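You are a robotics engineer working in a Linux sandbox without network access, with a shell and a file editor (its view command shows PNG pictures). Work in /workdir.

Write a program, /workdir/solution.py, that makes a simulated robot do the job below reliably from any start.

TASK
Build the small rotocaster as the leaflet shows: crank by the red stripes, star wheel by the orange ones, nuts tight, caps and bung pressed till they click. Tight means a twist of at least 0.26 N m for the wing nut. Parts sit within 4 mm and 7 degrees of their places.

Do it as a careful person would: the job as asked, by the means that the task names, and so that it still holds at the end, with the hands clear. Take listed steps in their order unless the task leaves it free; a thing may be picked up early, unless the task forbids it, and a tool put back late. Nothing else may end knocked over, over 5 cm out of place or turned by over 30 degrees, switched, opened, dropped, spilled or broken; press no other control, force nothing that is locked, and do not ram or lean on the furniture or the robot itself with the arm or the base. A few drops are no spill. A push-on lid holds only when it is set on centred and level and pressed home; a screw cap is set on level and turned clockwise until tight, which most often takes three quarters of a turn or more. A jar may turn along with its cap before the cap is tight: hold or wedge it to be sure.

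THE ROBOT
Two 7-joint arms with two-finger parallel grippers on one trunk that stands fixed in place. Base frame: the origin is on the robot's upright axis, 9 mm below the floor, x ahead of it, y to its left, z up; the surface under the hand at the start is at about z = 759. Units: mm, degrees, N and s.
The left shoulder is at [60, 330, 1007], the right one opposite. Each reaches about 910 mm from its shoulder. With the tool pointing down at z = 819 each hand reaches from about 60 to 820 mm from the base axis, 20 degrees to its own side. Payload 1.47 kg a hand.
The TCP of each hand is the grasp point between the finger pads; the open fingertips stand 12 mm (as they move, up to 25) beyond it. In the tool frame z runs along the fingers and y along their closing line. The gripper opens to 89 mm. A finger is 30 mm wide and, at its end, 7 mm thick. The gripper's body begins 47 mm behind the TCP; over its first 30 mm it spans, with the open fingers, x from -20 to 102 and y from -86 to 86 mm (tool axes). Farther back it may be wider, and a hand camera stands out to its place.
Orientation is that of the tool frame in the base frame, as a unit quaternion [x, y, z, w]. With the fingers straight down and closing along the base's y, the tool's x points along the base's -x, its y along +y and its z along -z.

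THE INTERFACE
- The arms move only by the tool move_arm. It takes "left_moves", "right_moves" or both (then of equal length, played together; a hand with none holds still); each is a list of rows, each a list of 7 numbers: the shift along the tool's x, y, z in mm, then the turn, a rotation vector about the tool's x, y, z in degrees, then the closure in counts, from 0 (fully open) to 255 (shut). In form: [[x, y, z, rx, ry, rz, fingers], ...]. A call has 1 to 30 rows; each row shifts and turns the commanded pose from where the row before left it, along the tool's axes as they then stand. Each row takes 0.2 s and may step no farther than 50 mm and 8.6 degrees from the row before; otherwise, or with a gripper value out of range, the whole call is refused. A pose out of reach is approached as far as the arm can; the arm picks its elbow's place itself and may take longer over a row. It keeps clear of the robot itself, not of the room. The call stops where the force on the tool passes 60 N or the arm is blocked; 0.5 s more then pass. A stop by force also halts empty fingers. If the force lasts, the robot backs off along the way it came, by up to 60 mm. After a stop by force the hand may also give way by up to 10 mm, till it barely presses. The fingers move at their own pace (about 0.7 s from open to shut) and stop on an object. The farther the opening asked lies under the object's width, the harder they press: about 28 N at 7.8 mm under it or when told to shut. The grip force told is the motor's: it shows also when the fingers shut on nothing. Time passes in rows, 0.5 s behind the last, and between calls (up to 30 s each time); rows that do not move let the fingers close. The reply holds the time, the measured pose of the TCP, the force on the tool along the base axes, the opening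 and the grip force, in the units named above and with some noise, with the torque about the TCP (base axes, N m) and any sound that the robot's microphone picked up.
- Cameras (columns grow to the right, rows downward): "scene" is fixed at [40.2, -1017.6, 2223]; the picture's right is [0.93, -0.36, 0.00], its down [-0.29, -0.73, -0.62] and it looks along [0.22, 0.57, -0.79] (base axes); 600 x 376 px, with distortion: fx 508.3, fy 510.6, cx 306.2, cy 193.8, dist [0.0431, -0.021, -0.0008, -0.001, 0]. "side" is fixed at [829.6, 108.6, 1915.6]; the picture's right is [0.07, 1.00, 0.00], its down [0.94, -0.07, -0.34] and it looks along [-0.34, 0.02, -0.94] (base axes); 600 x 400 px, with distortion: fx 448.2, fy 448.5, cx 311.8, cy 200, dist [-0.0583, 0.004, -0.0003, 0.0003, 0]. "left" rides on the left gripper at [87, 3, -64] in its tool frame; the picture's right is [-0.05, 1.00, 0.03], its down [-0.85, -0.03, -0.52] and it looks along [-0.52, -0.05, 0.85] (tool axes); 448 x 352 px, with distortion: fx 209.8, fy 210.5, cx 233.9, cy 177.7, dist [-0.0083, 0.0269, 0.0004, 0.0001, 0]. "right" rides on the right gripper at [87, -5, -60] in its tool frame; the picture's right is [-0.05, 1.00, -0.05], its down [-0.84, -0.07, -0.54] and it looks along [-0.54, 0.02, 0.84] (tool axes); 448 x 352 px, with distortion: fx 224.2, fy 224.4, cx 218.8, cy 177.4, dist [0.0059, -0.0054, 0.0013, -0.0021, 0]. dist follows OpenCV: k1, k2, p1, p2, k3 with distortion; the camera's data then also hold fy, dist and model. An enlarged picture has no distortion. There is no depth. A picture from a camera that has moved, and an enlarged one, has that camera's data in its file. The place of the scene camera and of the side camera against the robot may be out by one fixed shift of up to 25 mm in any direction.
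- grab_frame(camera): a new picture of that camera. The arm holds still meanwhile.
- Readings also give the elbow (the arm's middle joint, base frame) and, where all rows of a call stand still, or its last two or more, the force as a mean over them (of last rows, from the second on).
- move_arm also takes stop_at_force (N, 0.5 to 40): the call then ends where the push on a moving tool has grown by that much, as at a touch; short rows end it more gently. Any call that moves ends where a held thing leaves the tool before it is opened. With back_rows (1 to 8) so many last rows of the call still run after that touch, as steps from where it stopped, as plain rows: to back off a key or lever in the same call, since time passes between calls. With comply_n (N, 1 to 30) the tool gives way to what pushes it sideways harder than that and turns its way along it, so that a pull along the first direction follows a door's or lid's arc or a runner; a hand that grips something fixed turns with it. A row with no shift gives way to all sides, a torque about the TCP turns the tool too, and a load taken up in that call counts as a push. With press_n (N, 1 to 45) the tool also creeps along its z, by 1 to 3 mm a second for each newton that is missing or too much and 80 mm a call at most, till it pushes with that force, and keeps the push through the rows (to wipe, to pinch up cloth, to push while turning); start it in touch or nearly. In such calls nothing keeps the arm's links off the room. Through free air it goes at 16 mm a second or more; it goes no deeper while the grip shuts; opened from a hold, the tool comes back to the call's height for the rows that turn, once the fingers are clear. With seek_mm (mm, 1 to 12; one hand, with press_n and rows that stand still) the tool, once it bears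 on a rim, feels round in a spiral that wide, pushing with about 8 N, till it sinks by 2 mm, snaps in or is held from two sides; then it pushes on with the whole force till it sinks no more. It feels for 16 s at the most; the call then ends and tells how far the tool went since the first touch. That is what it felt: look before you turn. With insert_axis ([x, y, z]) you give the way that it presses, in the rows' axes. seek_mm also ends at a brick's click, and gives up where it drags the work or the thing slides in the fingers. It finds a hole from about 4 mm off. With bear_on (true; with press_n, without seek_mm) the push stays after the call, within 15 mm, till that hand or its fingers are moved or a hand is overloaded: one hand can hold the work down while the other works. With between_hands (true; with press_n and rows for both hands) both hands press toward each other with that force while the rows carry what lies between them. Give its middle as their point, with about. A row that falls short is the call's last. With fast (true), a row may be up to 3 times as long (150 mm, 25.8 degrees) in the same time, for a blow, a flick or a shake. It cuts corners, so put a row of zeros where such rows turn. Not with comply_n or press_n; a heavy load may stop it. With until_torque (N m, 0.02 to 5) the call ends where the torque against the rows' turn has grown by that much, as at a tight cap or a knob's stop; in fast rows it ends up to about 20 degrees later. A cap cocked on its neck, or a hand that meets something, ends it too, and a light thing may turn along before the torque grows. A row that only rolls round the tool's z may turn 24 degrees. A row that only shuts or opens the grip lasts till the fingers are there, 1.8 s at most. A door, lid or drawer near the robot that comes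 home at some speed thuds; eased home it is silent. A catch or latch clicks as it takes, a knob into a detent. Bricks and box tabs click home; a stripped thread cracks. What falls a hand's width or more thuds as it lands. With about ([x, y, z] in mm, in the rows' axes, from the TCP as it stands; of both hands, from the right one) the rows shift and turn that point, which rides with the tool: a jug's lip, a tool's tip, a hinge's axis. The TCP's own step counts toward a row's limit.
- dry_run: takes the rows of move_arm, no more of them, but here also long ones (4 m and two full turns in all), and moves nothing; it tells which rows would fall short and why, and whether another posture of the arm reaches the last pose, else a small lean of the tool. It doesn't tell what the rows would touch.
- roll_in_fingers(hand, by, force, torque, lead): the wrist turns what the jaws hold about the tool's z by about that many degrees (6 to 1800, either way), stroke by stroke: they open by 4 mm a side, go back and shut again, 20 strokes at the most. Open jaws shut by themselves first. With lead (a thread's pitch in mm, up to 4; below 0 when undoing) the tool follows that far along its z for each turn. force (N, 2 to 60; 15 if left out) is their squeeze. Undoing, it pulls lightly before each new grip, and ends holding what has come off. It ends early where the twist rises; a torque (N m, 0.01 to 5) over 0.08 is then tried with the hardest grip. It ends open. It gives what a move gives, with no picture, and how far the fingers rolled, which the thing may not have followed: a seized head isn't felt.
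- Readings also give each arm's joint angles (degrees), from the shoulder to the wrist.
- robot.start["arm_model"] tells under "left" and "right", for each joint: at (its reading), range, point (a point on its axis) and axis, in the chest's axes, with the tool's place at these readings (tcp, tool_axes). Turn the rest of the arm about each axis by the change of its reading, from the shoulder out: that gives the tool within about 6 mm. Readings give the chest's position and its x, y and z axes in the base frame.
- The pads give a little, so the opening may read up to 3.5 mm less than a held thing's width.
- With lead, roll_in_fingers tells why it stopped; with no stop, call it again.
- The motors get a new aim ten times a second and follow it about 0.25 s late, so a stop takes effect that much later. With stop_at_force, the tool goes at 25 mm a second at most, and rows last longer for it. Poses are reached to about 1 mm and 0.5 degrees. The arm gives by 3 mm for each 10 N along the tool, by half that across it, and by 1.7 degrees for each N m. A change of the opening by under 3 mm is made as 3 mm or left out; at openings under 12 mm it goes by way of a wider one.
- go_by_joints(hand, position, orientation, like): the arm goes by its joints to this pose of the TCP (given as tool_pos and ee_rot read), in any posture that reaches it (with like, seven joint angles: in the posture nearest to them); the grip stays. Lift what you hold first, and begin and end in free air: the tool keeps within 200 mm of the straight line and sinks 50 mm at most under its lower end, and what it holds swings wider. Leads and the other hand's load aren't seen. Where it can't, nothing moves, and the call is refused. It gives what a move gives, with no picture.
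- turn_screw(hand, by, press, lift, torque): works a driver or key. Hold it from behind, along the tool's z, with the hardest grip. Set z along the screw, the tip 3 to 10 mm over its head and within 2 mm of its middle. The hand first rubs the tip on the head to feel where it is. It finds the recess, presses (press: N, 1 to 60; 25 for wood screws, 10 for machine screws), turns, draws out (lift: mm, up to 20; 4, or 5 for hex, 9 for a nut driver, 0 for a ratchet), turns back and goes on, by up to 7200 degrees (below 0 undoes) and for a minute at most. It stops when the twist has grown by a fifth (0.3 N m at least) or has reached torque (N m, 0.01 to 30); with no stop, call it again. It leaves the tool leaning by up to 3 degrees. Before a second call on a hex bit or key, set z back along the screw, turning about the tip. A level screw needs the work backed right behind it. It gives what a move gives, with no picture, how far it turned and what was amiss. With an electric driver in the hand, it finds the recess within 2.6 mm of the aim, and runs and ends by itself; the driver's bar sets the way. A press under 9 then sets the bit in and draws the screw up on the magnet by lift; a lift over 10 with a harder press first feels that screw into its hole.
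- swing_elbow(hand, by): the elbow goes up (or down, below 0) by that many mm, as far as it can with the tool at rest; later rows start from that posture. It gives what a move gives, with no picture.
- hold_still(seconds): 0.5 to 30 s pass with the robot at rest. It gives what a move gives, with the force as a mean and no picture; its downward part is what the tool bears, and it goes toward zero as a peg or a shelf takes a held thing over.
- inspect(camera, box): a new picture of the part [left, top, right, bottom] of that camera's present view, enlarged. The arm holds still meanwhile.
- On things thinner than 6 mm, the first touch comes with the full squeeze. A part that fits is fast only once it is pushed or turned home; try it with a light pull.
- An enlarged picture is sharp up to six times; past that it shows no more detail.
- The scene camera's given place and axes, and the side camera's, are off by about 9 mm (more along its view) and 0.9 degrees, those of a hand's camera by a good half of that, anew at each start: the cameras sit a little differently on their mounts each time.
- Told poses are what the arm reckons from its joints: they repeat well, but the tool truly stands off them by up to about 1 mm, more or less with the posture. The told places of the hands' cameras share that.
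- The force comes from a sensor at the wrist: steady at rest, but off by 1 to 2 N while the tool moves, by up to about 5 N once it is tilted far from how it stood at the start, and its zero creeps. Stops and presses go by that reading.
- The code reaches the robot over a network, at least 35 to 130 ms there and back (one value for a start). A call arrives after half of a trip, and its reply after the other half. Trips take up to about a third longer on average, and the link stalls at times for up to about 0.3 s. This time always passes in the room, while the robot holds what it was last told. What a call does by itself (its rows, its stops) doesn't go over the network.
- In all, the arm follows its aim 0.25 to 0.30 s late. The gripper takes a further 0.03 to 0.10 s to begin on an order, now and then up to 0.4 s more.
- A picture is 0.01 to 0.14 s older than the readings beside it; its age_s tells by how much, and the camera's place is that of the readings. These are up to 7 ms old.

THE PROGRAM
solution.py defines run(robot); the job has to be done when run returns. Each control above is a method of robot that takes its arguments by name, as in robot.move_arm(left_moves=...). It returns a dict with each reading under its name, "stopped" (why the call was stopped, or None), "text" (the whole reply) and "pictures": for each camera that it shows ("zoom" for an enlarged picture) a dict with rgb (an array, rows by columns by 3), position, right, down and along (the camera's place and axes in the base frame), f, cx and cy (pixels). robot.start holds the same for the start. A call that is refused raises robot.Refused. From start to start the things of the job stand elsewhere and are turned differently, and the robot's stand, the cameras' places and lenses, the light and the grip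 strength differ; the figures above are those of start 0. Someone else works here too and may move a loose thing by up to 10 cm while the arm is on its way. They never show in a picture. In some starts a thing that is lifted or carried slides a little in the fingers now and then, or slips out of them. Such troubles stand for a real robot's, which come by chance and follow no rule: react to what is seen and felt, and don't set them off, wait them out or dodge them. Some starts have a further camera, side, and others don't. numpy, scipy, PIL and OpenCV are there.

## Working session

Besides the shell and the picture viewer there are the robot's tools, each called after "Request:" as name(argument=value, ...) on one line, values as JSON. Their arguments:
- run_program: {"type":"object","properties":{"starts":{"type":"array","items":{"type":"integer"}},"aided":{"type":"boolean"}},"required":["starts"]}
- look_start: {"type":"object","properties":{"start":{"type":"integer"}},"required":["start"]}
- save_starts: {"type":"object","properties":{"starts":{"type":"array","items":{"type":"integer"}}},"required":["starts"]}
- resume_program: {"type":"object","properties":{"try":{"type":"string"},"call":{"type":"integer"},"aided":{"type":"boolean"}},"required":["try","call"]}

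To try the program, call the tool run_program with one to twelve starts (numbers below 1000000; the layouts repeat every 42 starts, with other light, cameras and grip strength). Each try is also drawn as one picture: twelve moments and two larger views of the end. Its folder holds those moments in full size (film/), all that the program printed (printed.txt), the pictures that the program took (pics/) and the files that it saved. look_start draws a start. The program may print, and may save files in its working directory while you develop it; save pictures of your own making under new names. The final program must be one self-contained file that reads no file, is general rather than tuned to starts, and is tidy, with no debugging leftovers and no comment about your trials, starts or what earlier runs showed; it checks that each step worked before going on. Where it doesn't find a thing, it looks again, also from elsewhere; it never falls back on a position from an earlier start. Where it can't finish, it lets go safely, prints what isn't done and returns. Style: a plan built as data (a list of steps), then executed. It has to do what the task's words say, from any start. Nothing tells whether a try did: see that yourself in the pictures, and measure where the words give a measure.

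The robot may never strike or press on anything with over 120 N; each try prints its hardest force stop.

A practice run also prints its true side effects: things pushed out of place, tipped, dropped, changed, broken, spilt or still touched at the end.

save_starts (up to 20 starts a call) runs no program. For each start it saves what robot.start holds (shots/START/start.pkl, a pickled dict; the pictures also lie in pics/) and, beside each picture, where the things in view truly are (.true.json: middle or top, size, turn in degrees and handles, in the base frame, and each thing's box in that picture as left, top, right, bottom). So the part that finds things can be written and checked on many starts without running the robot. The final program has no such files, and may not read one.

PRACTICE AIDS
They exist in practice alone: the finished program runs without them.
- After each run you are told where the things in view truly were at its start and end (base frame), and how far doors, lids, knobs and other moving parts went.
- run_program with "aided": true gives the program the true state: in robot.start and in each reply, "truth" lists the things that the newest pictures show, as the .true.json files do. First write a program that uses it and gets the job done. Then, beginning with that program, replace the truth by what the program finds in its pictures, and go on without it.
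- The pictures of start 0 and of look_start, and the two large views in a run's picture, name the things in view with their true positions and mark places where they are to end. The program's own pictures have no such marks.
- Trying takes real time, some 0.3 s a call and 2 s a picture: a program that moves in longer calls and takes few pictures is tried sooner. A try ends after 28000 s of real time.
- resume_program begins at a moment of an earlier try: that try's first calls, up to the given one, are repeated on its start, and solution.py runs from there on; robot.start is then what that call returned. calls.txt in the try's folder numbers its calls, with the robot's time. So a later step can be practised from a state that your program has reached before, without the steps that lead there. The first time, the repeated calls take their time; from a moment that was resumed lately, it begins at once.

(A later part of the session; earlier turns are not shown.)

```bash
cd /workdir && cat dev/build.py dev/log.py dev/t3.py dev/t4.py dev/lg.sh dev/tx.py dev/show.py dev/ed.py dev/off.py dev/plan_all.py dev/tmp.py; ls runs runs/013*
```

```text
import glob,sys,os
os.chdir('/workdir')
def text(): return '\n\n'.join(open(f).read() for f in sorted(glob.glob('/workdir/src/*.py')))
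if __name__=='__main__':
    t=text()
    open('dev/sol.py','w').write(t)
    for f in sys.argv[1:]: t+='\n\n'+open(f).read()
    open('solution.py','w').write(t)
import pickle,time as _t,traceback as _tb,os as _os,re as _re
_T0=_t.time(); _V=[]; _S=[]; _N=[0]
def _log(*a):
    with open('log.txt','a') as f: print(f'[{_t.time()-_T0:.0f}s c{_N[0]} p{len(_V)}]',*[round(float(x),2) if isinstance(x,(float,np.floating)) else x for x in a],file=f)
np.set_printoptions(precision=2,suppress=True,linewidth=200)
class _Robot:
    def __init__(s,r,start): s.r=r; s.start=start; s.Refused=r.Refused
    def __getattr__(s,n):
        def f(**k):
            try: o=getattr(s.r,n)(**k)
            except s.Refused as e: _log(' REFUSED',n,str(e)[:200]); raise
            _N[0]+=1
            with open('texts.txt','a') as g: print(_N[0],n,{a:b for a,b in k.items() if 'moves' not in a},'\n',o['text'],file=g)
            if 'truth' in o: s.truth=o['truth']
            if n in('grab_frame','inspect'): return o
            side=k.get('hand') or ('left' if 'left_moves' in k else 'right')
            known=('left_','right_','chest','clock','text','pictures','stopped','left joints','right joints','truth')
            extra={a:str(v)[:170] for a,v in o.items() if not a.startswith(known)}
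            opt={a:b for a,b in k.items() if 'moves' not in a and a not in('hand','insert_axis','position','like','orientation')}
            if o.get('stopped') or extra or opt or n!='move_arm':
                _log('  ',n[:4],side[0],opt,'->',(o.get('stopped') or '')[:110],extra or '',np.array(o[side+'_tool_pos']),'F',np.array(o[side+'_contact_force']),'M',np.array(o[side+'_moment']),'g',o[side+'_finger_gap'])
            return o
        return f
_pic=Arm.picture
def _picture(self,window=None):
    v=_pic(self,window); v.number=len(_V)
    _V.append(dict(name='wide' if window is None else 'zoom',side=self.side,K=v.K,rgb=v.rgb.round().clip(0,255).astype(np.uint8),carrier=v.carrier,mount=self.told_mount,cal=self.mount,gap=self.gap,things=[(t.name,t.pose) for t in _B[0].things],fits=[]))
    return v
Arm.picture=_picture
_fit=fit
def fit(shape,T,views,spread,screens=(),slack=0.0,axes=np.eye(3),pivot=None):
    U=_fit(shape,T,views,spread,screens,slack,axes,pivot)
    if _S and len(views)<3 and _V[views[-1].number]['name']=='zoom':
        name=[k[0] for k,s in _B[0].shapes.items() if s is shape]; name=name[0] if name else '?'
        p=carry(T,shape.middle) if pivot is None else pivot; R=views[-1].carrier[:3,:3]
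        _V[views[-1].number]['fits'].append((name,T,U))
        _log('   fit',name,(carry(U@inverse(T),p)-p)@R,rotvec(U@inverse(T))@R,'sup',support(shape,U,views,screens))
    return U
_B=[None]
def _state(b,label=''):
    ix=lambda t: b.things.index(t) if t in b.things else None
    _S.append(dict(label=label,things=[(t.name,t.pose,t.built) for t in b.things],placed={k:ix(t) for k,t in b.placed.items() if t in b.things},table=b.table,scale=b.scale,bare=np.float16(b.bare),mounts=[a.mount for a in b.arms],told=[a.told_mount for a in b.arms],arms=[(a.aim,a.closure,ix(a.load),a.hold,{k:v for k,v in a.reading.items() if k not in('pictures',)}) for a in b.arms],active=b.active and b.active.side,call=_N[0],pic=len(_V)))
    _log('== STATE',label)
def _begin(robot,resume=None):
    start=robot.start
    if resume: start=pickle.load(open(f'/workdir/runs/{resume[0]}/start.pkl','rb'))
    pickle.dump(dict(start),open('start.pkl','wb'))
    b=_B[0]=Bench(_Robot(robot,start))
    if resume:
        s=[s for s in pickle.load(open(f'/workdir/runs/{resume[0]}/states.pkl','rb')) if s['call']==resume[1]][-1]
        b.table,b.scale,b.bare=s['table'],s['scale'],np.float32(s['bare']); _N[0]=s['call']
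        for n,T,built in s['things']: b.add(n,T).built=built
        b.placed={k:b.things[i] for k,i in s['placed'].items()}
        for a,m,(aim,cl,ld,hold,rd) in zip(b.arms,s['mounts'],s['arms']):
            a.mount,a.aim,a.closure,a.load,a.hold,a.reading=m,aim,cl,None if ld is None else b.things[ld],hold,rd
            if a.side==s['active']: b.active=a
    return b
def _end():
    pickle.dump((_V,_S),open('data.pkl','wb')); pickle.dump(_S,open('states.pkl','wb')); print('real',round(_t.time()-_T0),'cpu',round(_t.process_time()),'calls',_N[0],'pics',len(_V))
RESUME=('011_start4',376)
def run(robot):
    b=_begin(robot,RESUME)
    t=b.placed['star wheel']; t.pose=b.placed['inner frame'].pose@b.sized(pose((0,-100,18)))
    try:
        for step in PLAN[13:]:
            if step.label in b.placed or 'second' in step.label: continue
            _state(b,step.label)
            host=b.placed[step.host]; goal=host.pose@b.sized(step.at); way=host.pose[:3,:3]@step.way; back=-way*(step.depth+10)*(abs(way[2])<.5)
            P=[(plan_transfer(b,t,t.pose,goal,back),t) for t in b.named(step.part) if not t.built]; p,t=min(P,key=lambda x:x[0].cost if x[0] else 99)
            if not p: _log('NO PLAN'); continue
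            _log('plan',p.arm.side,p.cost,[round(angle((T@inverse(p.hold))[:3,2],-Z)) for T in(p.start,p.goal)],p.width)
            take(b,t,p); home,way=insert(b,step,p); arm=p.arm
            left=lambda T:(home-T)[:3,3]@way
            arm.advance(way,left(arm.aim)+4,4); _log('LEFT',left(arm.tool),'of',step.depth*b.scale)
            for f in (4,8,12)[:1 if step.finish=='screw' else 3]:
                r=arm.press(way,f); _log('pressed',f,'left',left(r))
            if left(r)>3.5 and step.finish!='screw': r=arm.press(way,10,seek_mm=2); _log('seek left',left(r))
            if step.finish=='screw':
                _state(b,'nut on'); axis=carry(arm.tool@arm.hold,0*Z); done=False
                for stroke in range(12):
                    for k in range(2):
                        about=carry(inverse(arm.tool),axis)
                        room=arm.reading[arm.side+" joints allow a turn about the tool's z of"]
                        if room[0]<95: break
                        st=arm.send([[0,0,0,0,0,15]]*6,press_n=4,until_torque=0.3,about=about.tolist()); _log('  left',left(arm.tool),room)
                        if st: done=True; break
                    arm.aim=arm.tool; arm.doubt=9
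                    if done: arm.send([[0]*6]*3); _log('M',arm.read('moment')); break
                    arm.grip(50); arm.move(arm.tool); T=arm.tool; T[:2,3]=axis[:2]; arm.send([[0,0,0,0,0,-22.5]]*8); arm.aim=arm.aim@pose(R=turn(Z*-180)); arm.move(T@pose(R=turn(Z*-180))); arm.grip(0); _log('regrip',arm.gap,arm.force)
                arm.hold=inverse(arm.tool)@pose(goal[:3,3],turn(Z*heading(arm.tool[:3,0])))
            let_go(b,arm); T,sc=sight(b,arm,t,[1,1,2,1,1,1],3); t.pose=T; t.built=True; b.placed[step.label]=t
            rel=inverse(host.pose)@T; _log('IN HOST',rel[:3,3]/b.scale,rotvec(rel))
            if step.finish=='click':
                arm.set_gap(0); top=carry(t.pose,Z*t.shape.vertices[:,2].max()); yaw=yaw_and_lean(arm.aim)[0]
                T=pose(top+Z*tip_reach(0),tool_axes(yaw))
                if arm.posture(shifted(T,Z*30)) is None: arm=b.arms[0]; arm.set_gap(0); T=pose(T[:3,3],tool_axes(0))
                b.travel(arm,over(b,arm,T,20)); arm.move(shifted(T,Z*5)); arm.idle_force=arm.force; arm.advance(-Z,12,4); z0=arm.tool[2,3]; _log('top at',z0-T[2,3])
                for f in (15,25,35,45):
                    r=arm.press(-Z,f); _log('pressed',f,'sank',z0-r[2,3])
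                arm.move(shifted(arm.aim,Z*15)); arm.set_gap(70); arm.move(shifted(arm.aim,Z*40)); T,sc=sight(b,arm,t,[1,1,2,1,1,1],3); t.pose=T
                rel=inverse(host.pose)@T; _log('IN HOST',rel[:3,3]/b.scale,rotvec(rel))
    except Exception: _log(_tb.format_exc()); print(_tb.format_exc()[-400:])
    finally: _state(b,'end'); _end()
def run(robot):
    b=_begin(robot)
    try:
        survey(b); _state(b,'surveyed'); print(b.scale,b.table,missing(b))
        for name in ('wing nut','bung','inner frame'):
            best=[]
            for t in b.named(name):
                for arm in b.arms:
                    P=[]; ob=b.obstacles(); aimed=t.middle if name!='inner frame' else carry(t.pose,np.array([50,0,55])*b.scale)
                    for yaw,lean in ((0,-20),(90,20),(135,0),(180,15),(-90,30),(-45,10)):
                        R=turn(Z*(heading(t.pose[:3,0])+yaw))@tool_axes(0,Y*lean)
                        T=arm.with_camera_at(aimed-160*R@unit([-0.42,0,1]),R); T=shifted(T,Z*ob.rise(T,hand_points(0)))
                        if arm.posture(T) is not None and arm.posture(shifted(T,Z*50)) is not None: P.append(T)
                    best.append((len(P),arm,t,P,aimed))
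            n,arm,t,P,aimed=max(best,key=lambda x:x[0]); arm.set_gap(0)
            for T in P:
                b.travel(arm,T); arm.look(corners(t) if name!='inner frame' else aimed+20*np.vstack([np.eye(3),-np.eye(3)]),1.3); _log('VIEW',name,b.things.index(t))
        for arm in b.arms:
            b.park(arm); arm.move(pose((400,arm.outward*450,b.table+260),arm.aim[:3,:3]))
            for g in (88.8,45,14):
                arm.grip(g); arm.look(carry(arm.tool,box_corners(hand_boxes(arm.gap)[:2])),1.15); _log('FINGERS',arm.side,arm.gap)
    except Exception: _log(_tb.format_exc()); print(_tb.format_exc()[-400:])
    finally: _state(b,'end'); _end()
#!/bin/bash
# lg.sh run from to
grep -v -E "swin [lr]" /workdir/runs/$1/log.txt | awk "/STATE $2/,/STATE ${3:-zzz}/" | sed -E "s/stop_at_force/saf/; s/stopped in row ([0-9]+) \((left|right) hand\): the force on the tool changed[^[]*/TOUCH /; s/ +/ /g; s/'//g; s/\[ /[/g; s/ \]/]/g; s/^\[[0-9]+s /[/" | cut -c1-220
import sys,re
t=open(f'/workdir/runs/{sys.argv[1]}/texts.txt').read(); side=sys.argv[2]; a,b=int(sys.argv[3]),int(sys.argv[4])
keys=sys.argv[5].split(',') if len(sys.argv)>5 else ['tool_pos','contact_force','moment','finger_gap']
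for blk in re.split(r'\n(?=\d+ [a-z_]+ \{)',t):
    n=int(blk.split()[0])
    if a<=n<=b and 'tool_pos' in blk:
        g=lambda k:(re.search(side+r'[a-z]*_'+k+r'[a-z ]*: (.*)',blk) or [0,'-'])[1].replace(',','')
        other=[l[:150] for l in blk.split('\n')[1:] if l.strip() and not re.match(r' ?(clock|left_|right_|chest|left joints|right joints)',l)]
        print(n,blk.split()[1][:4],re.search(r'clock: (.*)',blk)[1],*[g(k) for k in keys],*other)
from off import *
def show(run,idx,out='/tmp/s.png',k=1.5,cols=3,raw=False):
    D,S=pickle.load(open(f'/workdir/runs/{run}/data.pkl','rb')); sc=S[-1]['scale']; sh={}; ims=[]
    def shape(n):
        if n not in sh: sh[n]=Shape(LEAFLET) if n=='leaflet' else Shape(SOLIDS[n],sc)
        return sh[n]
    for i in idx:
        d=D[i-1]; v=mkview(d); v.mount=d['cal']; last={}
        for n,T,U in d['fits']:
            if n in SOLIDS: last[n]=U
        items=[] if raw else [(shape(n),U) for n,U in last.items()]
        im=overlay(v,items,k*448/v.size[0]); cv2.putText(im,f'p{i}',(4,18),0,.6,(0,255,255),2); ims.append(im)
    h=max(i.shape[0] for i in ims); w=max(i.shape[1] for i in ims); cols=min(cols,len(ims)); rows=-(-len(ims)//cols)
    M=np.zeros((rows*h,cols*w,3),np.uint8)
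    for j,im in enumerate(ims): M[j//cols*h:j//cols*h+im.shape[0],j%cols*w:j%cols*w+im.shape[1]]=im
    cv2.imwrite(out,M)
if __name__=='__main__':
    a=sys.argv[2:]; o={}
    for x in [x for x in a if '=' in x]: o[x.split('=')[0]]=eval(x.split('=')[1])
    show(sys.argv[1],[int(x) for x in a if '=' not in x],**o)
def sub(p,*pairs):
    p='/workdir/src/'+p; s=open(p).read()
    for a,b in zip(pairs[::2],pairs[1::2]):
        if isinstance(a,tuple): i=s.index(a[0]); j=s.index(a[1],i) if a[1] else len(s); s=s[:i]+b+s[j:]
        else: assert a in s,a; s=s.replace(a,b)
    open(p,'w').write(s)
import sys; sys.path.insert(0,'/workdir/dev')
from sol import *
from mont import mont
import pickle,json,glob,time
np.set_printoptions(precision=2,suppress=True,linewidth=170)
NAMES={'caster base board':'board','frame rest':'rest','striker peg':'peg','lower mould half':'lower mould','upper mould half':'upper mould','clamp batten':'batten','black bearing cap':'black cap','blue bearing cap':'blue cap'}
def mkview(d):
    v=View.__new__(View); K=d['K']
    View.__init__(v,dict(f=K[0,0],fy=K[1,1],cx=K[0,2]+.5,cy=K[1,2]+.5,rgb=d['rgb']),d['carrier'],d['mount'])
    v.hand=v.side=d['side']; v.name=d.get('name'); v.screens=[(Arm.fingers(None,d.get('gap',88.8)),v.carrier)]
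    return v
def truth(k):
    out=[]
    for f in sorted(glob.glob(f'/workdir/shots/{k}/pics/*.true.json')):
        for t in json.load(open(f))['things']:
            if not any(t['centre']==u['centre'] for u in out): t['name']=NAMES.get(t['name'],t['name']); out.append(t)
    return out
def overlay(v,items,k=1,screens=None):
    im=cv2.resize(v.rgb.clip(0,255).astype(np.uint8)[...,::-1],None,fx=k,fy=k,interpolation=cv2.INTER_CUBIC)
    for sh,T in items:
        i,px,n,o=visible_edges(v,sh,T,[x for x in items if x[1] is not T] if screens is None else screens)
        for p,oo in zip((px+.5)*k-.5,o): im[int(round(p[1])),int(round(p[0]))]=(0,255,0) if oo else (255,255,0)
    return im[::-1,::-1].copy()
def views(k,run='008'):
    D,s,z=pickle.load(open(f'/workdir/runs/{run}_start{k}/cal.pkl','rb')); V=[]
    for d in D:
        v=mkview(d); v.mount=d['cal']; v.hand=v.side; V.append(v)
    return V,s,z
from types import SimpleNamespace as NS
def fakebench(k): return Bench(NS(start=pickle.load(open(f'/workdir/shots/{k}/start.pkl','rb'))))
def compare(b,k):
    tr=truth(k); o=[]
    for t in b.things:
        e=min([np.linalg.norm((t.middle-u['centre'])[:2]) for u in tr if u['name']==t.name],default=-1)
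        o.append(f"{t.name[:7]}:{getattr(t,'score',0):.2f}/{e:.0f}".replace('0.','.').replace('/-1',''))
    print(k,round(b.scale,3),round(b.table,1),missing(b),' '.join(o))
def load(run,k,which=-1):
    D,S=pickle.load(open(f'/workdir/runs/{run:03d}_start{k}/data.pkl','rb')); b=fakebench(k%42 if k%42<20 else 0); s=S[which]
    b.table,b.scale,b.bare=s['table'],s['scale'],np.float32(s['bare'])
    for n,T,built in s['things']: b.add(n,T).built=built
    b.placed={k:b.things[i] for k,i in s['placed'].items()}
    for a,m,t in zip(b.arms,s['mounts'],s['told']): a.mount,a.told_mount=m,t
    class L(list):
        def __getitem__(self,i):
            if isinstance(i,slice): return [self[j] for j in range(len(D))[i]]
            v=mkview(D[i]); v.arm=b.arms[v.side=='right']; v.mount=v.arm.mount; v.gap=D[i]['gap']; return v
    return b,L(D)
from off import *
def truthbench(k):
    b=fakebench(k); tr=truth(k); bt=tr[0]; b.scale=bt['size'][0]/340; b.table=bt['foot_top_z'][0]
    for t in tr:
        sh=b.shape(t['name']); R=turn(Z*t['yaw'])@turn(X*90*(t['tilt']>45)); T=pose(np.array(t['centre'])-R@sh.middle,R)
        if t['name']=='board': T[2,3]=b.table
        elif t['foot_top_z'][0]<b.table+3: T[2,3]+=b.table-carry(T,sh.vertices)[:,2].min()
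        b.add(t['name'],T)
    b.placed['board']=b.things[0]; u=sorted(b.named('upright'),key=lambda t:t.middle[1]); d=unit(u[1].middle-u[0].middle)
    r=b.add('rack',pose([*(u[0].middle-30*b.scale*d)[:2],b.table],turn(Z*heading(d)))); b.add('bung',r.pose@b.sized(IN_RACK[2][1]))
    P=cell_points(0); b.bare=np.float32((P[...,0]>230)&(P[...,0]<1000)&(abs(P[...,1])<720))
    b.add('leaflet',pose([max(750,carry(b.things[0].pose,b.things[0].shape.vertices)[:,0].max()+40),b.things[0].middle[1]+60,b.table]))
    return b
if __name__=='__main__':
  for k in map(int,sys.argv[1:]):
    b=truthbench(k); o=[]; t0=time.time()
    for s in PLAN:
        host=b.placed[s.host]; goal=host.pose@b.sized(s.at); way=host.pose[:3,:3]@s.way; back=-way*(s.depth+10)*(abs(way[2])<.5)
        c=[t for t in b.named(s.part) if not t.built]
        if not c: b.placed[s.label]=b.add(s.part,goal); b.placed[s.label].built=True; continue
        P=[(plan_transfer(b,t,t.pose,goal,back),t) for t in c]; p,t=min(P,key=lambda x:x[0].cost if x[0] else 99)
        ln=lambda T:round(angle((T@inverse(p.hold))[:3,2],-Z))
        o.append(f"{s.part[:3]}:"+(f"{p.arm.side[0]}{p.cost:.0f}({ln(p.start)},{ln(p.goal)})".replace('(0,0)','') if p else 'NONE'))
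        t.pose,t.built=goal,True; b.placed[s.label]=t
    print(k,round(time.time()-t0),' '.join(o),flush=True)
from off import *
def getview(run,i):
    D,S=pickle.load(open(f'/workdir/runs/{run}/data.pkl','rb')); d=D[i-1]; v=mkview(d); v.mount=d['cal']; return v,d,S[-1]['scale']
for run,idx in (('010_start1',(36,41,46,51,56,61)),('010_start4',(26,41,46,56)),('011_start4',(2,8,14,19)),('012_start4',(2,7,12,17,22))):
  for i in idx:
    v,d,s=getview(run,i); n,T0,_=d['fits'][0]; sh=Shape(SOLIDS[n],s); tool=v.carrier; R=tool[:3,:3]; pads=carry(tool,Z*(tip_reach(d['gap'])-6)); o=[]; t=time.time()
    def rep(T): return (round(support(sh,T,[v]),2),*((carry(T@inverse(T0),pads)-pads)@R).round(1),round((rotvec(T@inverse(T0))@R)[1],1))
    h0=rep(fit(sh,T0,[v],[.8,.5,.3,.2,.3,.2],(),2,R,pads))
    for dz in (0,5,10,15,20,25,30):
        o.append(rep(fit(sh,shifted(T0,R[:,2]*dz),[v],[2.5,.5,3,.2,5,.2],(),7,R,pads)))
    print(n[:8],np.array(h0),np.array(sorted(o)[-1]),np.array(sorted(o)[-2]),round(time.time()-t,1))
runs:
002_start0
003_start0
004_start0
005_start0
006_start0
007_start0
008_start1
008_start13
008_start2
008_start7
009_start0
009_start1
009_start13
009_start3
009_start4
009_start5
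010_start1
010_start4
011_start4
012_start4
013_start0
013_start1
013_start5

runs/013_start0:
calls.txt
data.pkl
film
film.png
log.txt
pics
printed.txt
solution.py
start.pkl
states.pkl
texts.txt

runs/013_start1:
calls.txt
data.pkl
film
film.png
log.txt
pics
printed.txt
solution.py
start.pkl
states.pkl
texts.txt

runs/013_start5:
calls.txt
data.pkl
film
film.png
log.txt
pics
printed.txt
solution.py
start.pkl
states.pkl
texts.txt
```

View /workdir/dev/leaf.png

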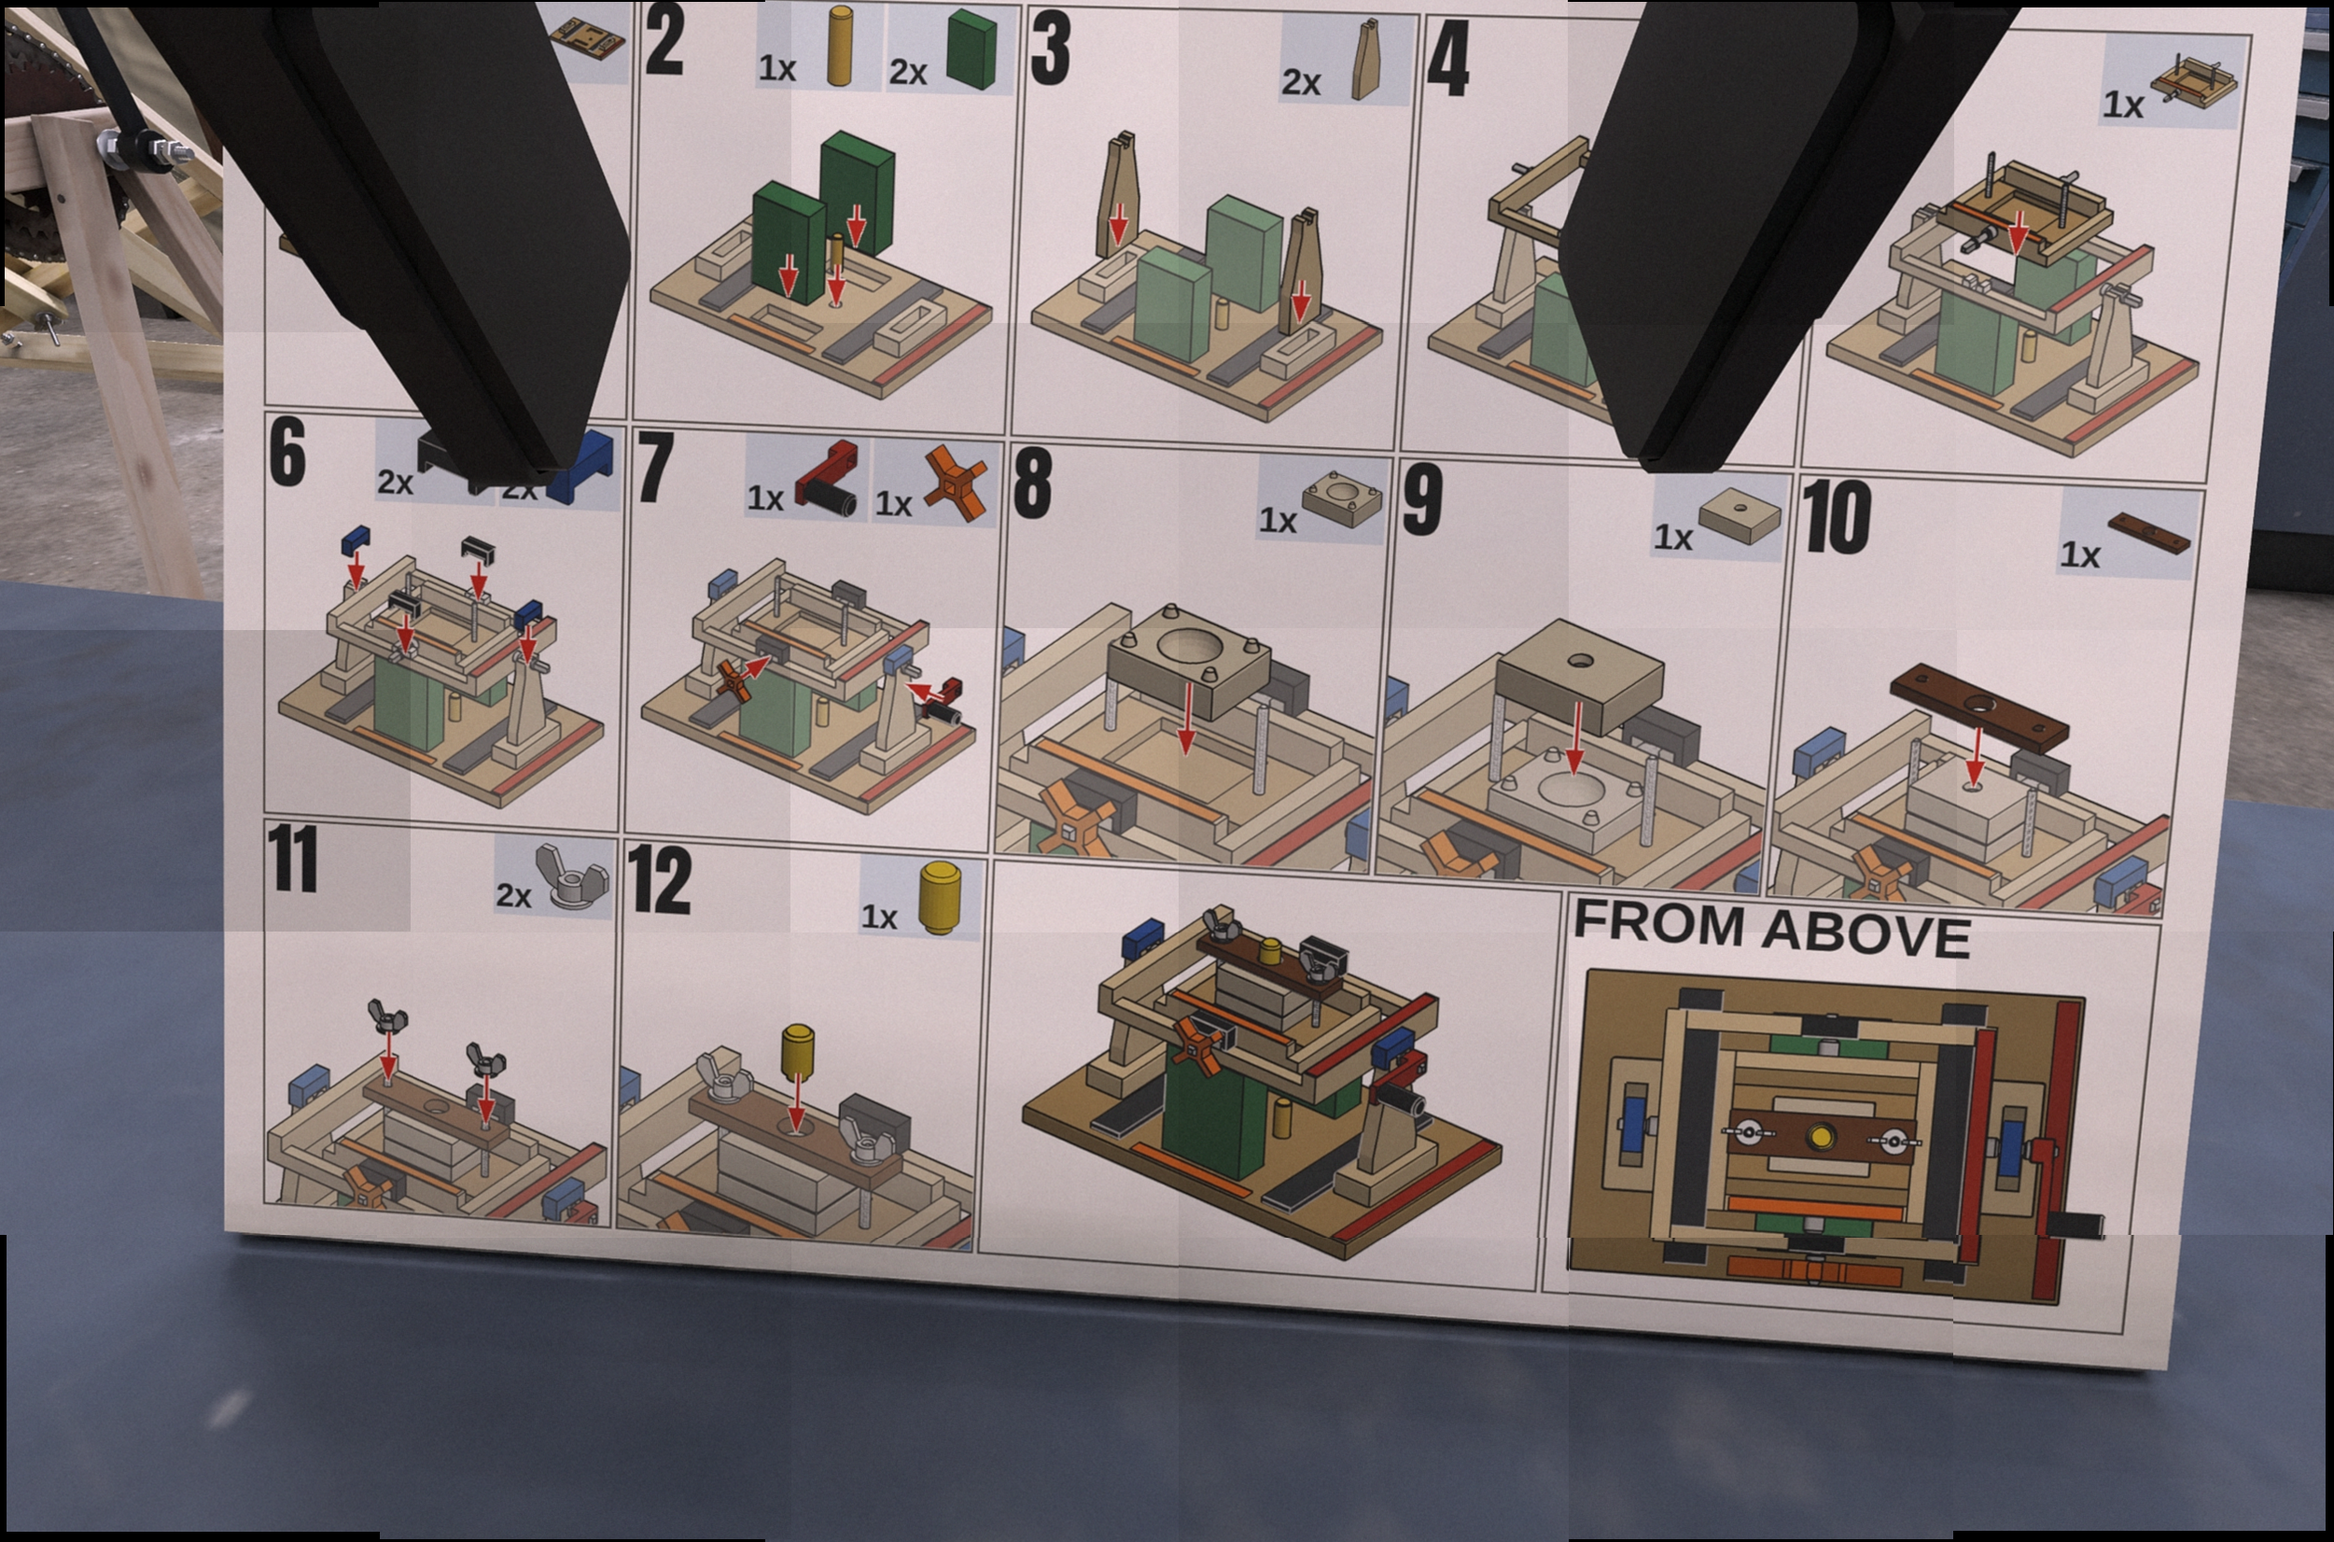

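```bash
cd /workdir && dev/lg.sh 012_start4 "lower mould" | cut -c1-200 | head -90; grep -n -A28 "^45[0-9] move" runs/012_start4/texts.txt | head -40
```

```text
[c376 p0] == STATE lower mould
[c376 p0] plan right 8.22 [15, 15] 52.26
[c378 p1] fit lower mould [0.21 -0.51 0.06] [0.02 0. -0.08] sup 0.96
[c382 p1] move r {saf: 7} -> [755.9 -40.3 792.3] F [-0.1 -0.2 0.2] M [0.03 0. 0.01] g 72.0
[c387 p2] fit lower mould [-0.67 0.41 1.39] [-0.05 3.54 0.15] sup 0.89
[c388 p3] fit board [0.14 4.42 0.07] [-0.16 -0. 0.59] sup 0.7
[c390 p4] fit lower mould [-0.01 -0. 0.02] [0.03 -0.01 0.04] sup 0.92
[c390 p4] fit inner frame [1.12 0.53 0.13] [0.01 0.03 -0.] sup 0.9
[c395 p4] move r {saf: 4} -> TOUCH [533.4 168.9 924.3] F [0.1 0. 0.7] M [0.04 0.04 0.] g 52.8
[c395 p4] LEFT -0.1 of 7.77
[c396 p4] move r {press_n: 4} -> [533.3 168.9 924.5] F [-0.1 -0.4 3.5] M [0.09 0.19 0.02] g 52.8
[c397 p4] pressed 4 left 0.1
[c398 p4] move r {press_n: 8} -> [533.3 168.8 924.3] F [-0.7 -1.3 7.2] M [-0.04 0.27 0.02] g 52.8
[c399 p4] pressed 8 left -0.1
[c400 p4] move r {press_n: 12} -> [533.4 169.1 924.3] F [-1.6 -1.9 10.9] M [-0.16 0.35 0.03] g 52.8
[c401 p4] pressed 12 left -0.1
[c405 p5] fit lower mould [-0.35 0.37 -0.08] [0.07 0.02 0.14] sup 0.96
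[c405 p5] IN HOST [-0.84 0.4 6.01] [-0.16 0.04 -0.07]
[c405 p5] == STATE upper mould
[c405 p5] plan left 1.24 [7, 8] 52.26
[c409 p6] fit upper mould [-0.15 0.24 -0.02] [-0.02 -0. 0.12] sup 0.95
[c412 p6] move l {saf: 7} -> [400.4 -306.8 784.6] F [-0.3 0.8 0.5] M [-0.12 -0.04 0.] g 72.4
[c416 p7] fit upper mould [-0.53 -0.24 0.65] [0.11 -0.2 -0.11] sup 0.93
[c417 p8] fit board [-0.66 0.95 -0.09] [0.01 0. -0.1] sup 0.81
[c419 p9] fit upper mould [0.01 0.02 -0.01] [0.1 0.03 -0.05] sup 0.95
[c419 p9] fit lower mould [-0.07 -0.81 -1.33] [0.01 0.02 -0.08] sup 0.73
[c423 p9] move l {saf: 4} -> TOUCH [524. 167.6 936.3] F [0. 0.5 0.5] M [-0.1 -0.09 -0.01] g 52.4
[c423 p9] LEFT -1.15 of 5.83
[c424 p9] move l {press_n: 4} -> [524.4 167.4 936.1] F [-1.3 0.8 4.] M [-0.15 -0.08 -0.02] g 52.4
[c425 p9] pressed 4 left -1.35
[c426 p9] move l {press_n: 8} -> [524.6 166.9 935.8] F [-1.8 1.6 7.3] M [-0.25 0.01 -0.04] g 52.4
[c427 p9] pressed 8 left -1.64
[c428 p9] move l {press_n: 12} -> [524.6 166.9 935.7] F [-2.5 1.6 12.1] M [-0.11 0.18 -0.02] g 52.4
[c429 p9] pressed 12 left -1.74
[c433 p10] fit upper mould [0.05 -0.05 -0.45] [0.03 0.07 0.09] sup 0.96
[c433 p10] IN HOST [0.02 -0.53 21.91] [0.12 0.05 0.06]
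[c433 p10] == STATE batten
[c433 p10] plan left 1.99 [0, 0] 31.08
[c435 p11] fit batten [-0.28 -0.67 0.] [0. 0. 0.09] sup 0.94
[c439 p11] move l {saf: 7} -> [460.7 -114.4 783.3] F [-0.5 0.5 0.3] M [-0.09 -0.08 0.] g 50.8
[c443 p12] fit batten [-0.12 0.04 0.75] [0.03 -0.37 0.07] sup 0.89
[c444 p13] fit board [-1.88 -0.58 -0.] [0. -0. 0.08] sup 0.63
[c446 p14] fit batten [0.1 -0.07 -0.27] [0.02 0.31 -0.01] sup 0.9
[c446 p14] fit inner frame [3.22 -0.29 -0.09] [-0. 0.01 0.05] sup 0.79
[c448 p14] move l {saf: 4} -> TOUCH [526. 168. 956.8] F [-0.3 0.7 0.7] M [-0.13 -0.11 0.] g 31.2
[c448 p14] LEFT 0.5 of 18.45
[c449 p14] move l {press_n: 4} -> [526.3 167.9 956.7] F [-1.1 1.1 3.6] M [-0.16 -0.06 0.] g 31.2
[c450 p14] pressed 4 left 0.4
[c451 p14] move l {press_n: 8} -> [526.1 167.9 956.6] F [-2.3 1.5 7.7] M [-0.22 -0.02 -0.02] g 31.2
[c452 p14] pressed 8 left 0.3
[c453 p14] move l {press_n: 12} -> [526.2 167.8 956.6] F [-2.3 1.6 12.6] M [-0.2 0.14 -0.01] g 31.2
[c454 p14] pressed 12 left 0.3
[c458 p15] fit batten [-0.28 0.21 -0.53] [-0.13 0.21 0.03] sup 0.91
[c458 p15] IN HOST [-3.77 0.34 50.78] [0.09 0.38 0.]
[c458 p15] == STATE first wing nut
[c458 p15] plan left 0.1 [0, 0] 3.11
[c461 p16] fit wing nut [0.46 0.27 -0.] [-0.02 0.02 -3.91] sup 0.87
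[c464 p16] move l {saf: 7} -> [420.8 -193.3 791.8] F [-0.7 0.7 0.2] M [-0.12 -0.11 0.] g 22.4
[c468 p17] fit wing nut [0.52 -0.1 1.27] [-0.05 5.76 -0.02] sup 0.66
[c469 p18] fit board [2.57 -0.83 0.01] [0. -0. -0.27] sup 0.65
[c471 p19] fit wing nut [0.26 -0.09 0.08] [-0.03 1.01 -0.01] sup 0.62
[c471 p19] fit inner frame [1.27 0.61 -0.39] [0.02 0. 0.27] sup 0.94
[c473 p19] move l {saf: 4} -> TOUCH [480.6 165.2 983.9] F [-0.6 0.9 0.3] M [-0.12 -0.07 0.02] g 3.2
[c473 p19] LEFT 8.13 of 8.74
[c474 p19] move l {press_n: 4} -> [480.3 165.2 983.8] F [0.3 0.5 3.] M [-0.15 -0.07 0.] g 3.2
[c475 p19] pressed 4 left 8.03
[c475 p19] == STATE nut on
[c476 p19] move l {press_n: 4, until_torque: 0.3, about: [2.557843650653922, -0.16239818277497875, 38.53440922653772]} -> [483. 168.6 983.4] F [0.1 1.7 4.] M [-0.1 -0.14 0.01] g 3.2
[c476 p19] left 7.63 [190.0, -150.0]
[c477 p19] move l {press_n: 4, until_torque: 0.3, about: [2.9259331159754822, 0.2922589784260481, 38.4732988150472]} -> [485.5 165.7 982.8] F [0.5 1.1 3.1] M [-0.07 -0.1 0.01] g 3.2
[c477 p19] left 7.03 [100.0, -240.0]
[c482 p19] regrip 3.2 [-0.28 0.69 0.29]
[c483 p19] move l {press_n: 4, until_torque: 0.3, about: [4.398342060887842, 0.6969702119097008, 35.09775731880541]} -> [483.5 169.3 977.8] F [-0.1 1.2 2.7] M [-0.12 -0.05 0.01] g 3.2
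[c483 p19] left 2.03 [190.0, -150.0]
[c484 p19] move l {press_n: 4, until_torque: 0.3, about: [3.7726307417944156, 1.2246324958916261, 32.96722618316892]} -> [484.5 163.1 976.7] F [-1.7 -2. 4.8] M [-0.17 0.02 0.04] g 3.2
[c484 p19] left 0.93 [100.0, -240.0]
[c489 p19] regrip 0.0 [-0.34 0.76 0.3]
[c490 p19] move l {press_n: 4, until_torque: 0.3, about: [3.3156249280135057, -0.22130800670925055, 29.184624248698583]} -> [481. 168.6 970.2] F [-0.1 0.1 4.4] M [-0.15 -0.1 0.02] g 0.0
[c490 p19] left -5.57 [190.0, -150.0]
[c491 p19] move l {press_n: 4, until_torque: 0.3, about: [3.13337148815188, -0.24573935505389954, 25.119035432124292]} -> [484. 165.9 969.9] F [-0.1 -0.2 3.5] M [-0.13 -0.1 0.01] g 0.0
[c491 p19] left -5.87 [100.0, -240.0]
[c496 p19] regrip 5.6 [-0.43 0.37 0.18]
[c497 p19] move l {press_n: 4, until_torque: 0.3, about: [2.7277239109025686, 0.7419741484649762, 19.680306599824576]} -> [480.5 166.2 964.9] F [-3.9 -1.3 6.3] M [-0.1 -0.08 0.02] g 6.0
[c497 p19] left -10.87 [190.0, -150.0]
[c498 p19] move l {press_n: 4, until_torque: 0.3, about: [0.8042193431818987, -0.31622627239079293, 19.78416083109687]} -> [482.5 166.8 964.2] F [-1.7 0.7 4.4] M [-0.12 -0.09 0.06] g 5.6
[c498 p19] left -11.57 [100.0, -240.0]
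[c503 p19] regrip 0.0 [-0.48 0.96 1.29]
[c504 p19] move l {press_n: 4, until_torque: 0.3, about: [2.276023224011624, -0.3119556388348883, 14.904750093172538]} -> [478.3 167.9 950.9] F [-0.7 0.7 0.3] M [-0.11 -0.1 0.01] g 0.0
[c504 p19] left -24.87 [190.0, -150.0]
[c505 p19] move l {press_n: 4, until_torque: 0.3, about: [2.5661730582694133, -0.6677145685110872, 5.611431463326426]} -> [479.8 166.4 940.] F [-0.5 0.9 0.2] M [-0.13 -0.07 0.01] g 0.0
1295:450 move_arm {} 
1296- clock: 769.2
1297-left_tool_pos: [525.8, 168.0, 956.7]
1298-left_ee_rot: [1.0, 0.026, 0.002, 0.003]
1299-left_contact_force: [0.0, 0.3, 2.9]
1300-left_moment: [-0.16, -0.13, 0.01]
1301-left_finger_gap: 31.2
1302-left_grasp_force: 28.2
1303-left_joint angles: [-7.5, 5.4, 27.4, 113.0, -2.6, 61.9, 24.1]
1304-left_elbow: [137.0, 316.0, 1293.8]
1305-right_tool_pos: [259.4, -619.3, 1121.1]
1306-right_ee_rot: [0.879, -0.477, 0.001, 0.0]
1307-right_contact_force: [0.1, -0.4, 0.3]
1308-right_moment: [0.06, 0.02, 0.0]
1309-right_finger_gap: 74.8
1310-right_grasp_force: 0.0
1311-right_joint angles: [-172.3, 36.9, 138.0, 113.2, -23.8, 95.3, 26.4]
1312-right_elbow: [-79.1, -384.1, 1265.0]
1313-left joints allow a turn about the tool's z of: [200.0, -150.0]
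1314-chest position: [0.1, 0.1, 1006.9]
1315-chest axes: [[1.0, 0.0, 0.0], [0.0, 1.0, 0.0], [0.0, 0.0, 1.0]]
1316:451 move_arm {'press_n': 8, 'insert_axis': [-0.0037249056717435333, -0.006113984436583606, 0.9999743718043823]} 
1317- clock: 770.9
1318-left_tool_pos: [526.1, 167.9, 956.6]
1319-left_ee_rot: [1.0, 0.026, 0.001, 0.003]
1320-left_contact_force: [-2.3, 1.5, 7.7]
1321-left_mean force: [-2.06, 1.4, 7.04]
1322-left_moment: [-0.22, -0.02, -0.02]
1323-left_finger_gap: 31.2
1324-left_grasp_force: 28.0
1325-left_joint angles: [-7.5, 5.5, 27.4, 112.9, -2.5, 61.9, 24.0]
1326-left_elbow: [137.0, 316.0, 1293.8]
1327-right_tool_pos: [259.3, -619.3, 1121.1]
1328-right_ee_rot: [0.879, -0.477, 0.001, 0.0]
1329-right_contact_force: [-0.1, -0.4, 0.4]
1330-right_mean force: [0.01, -0.45, 0.48]
1331-right_moment: [0.06, -0.01, 0.0]
1332-right_finger_gap: 74.8
1333-right_grasp_force: 0.2
1334-right_joint angles: [-172.3, 36.9, 138.0, 113.2, -23.8, 95.3, 26.4]
```

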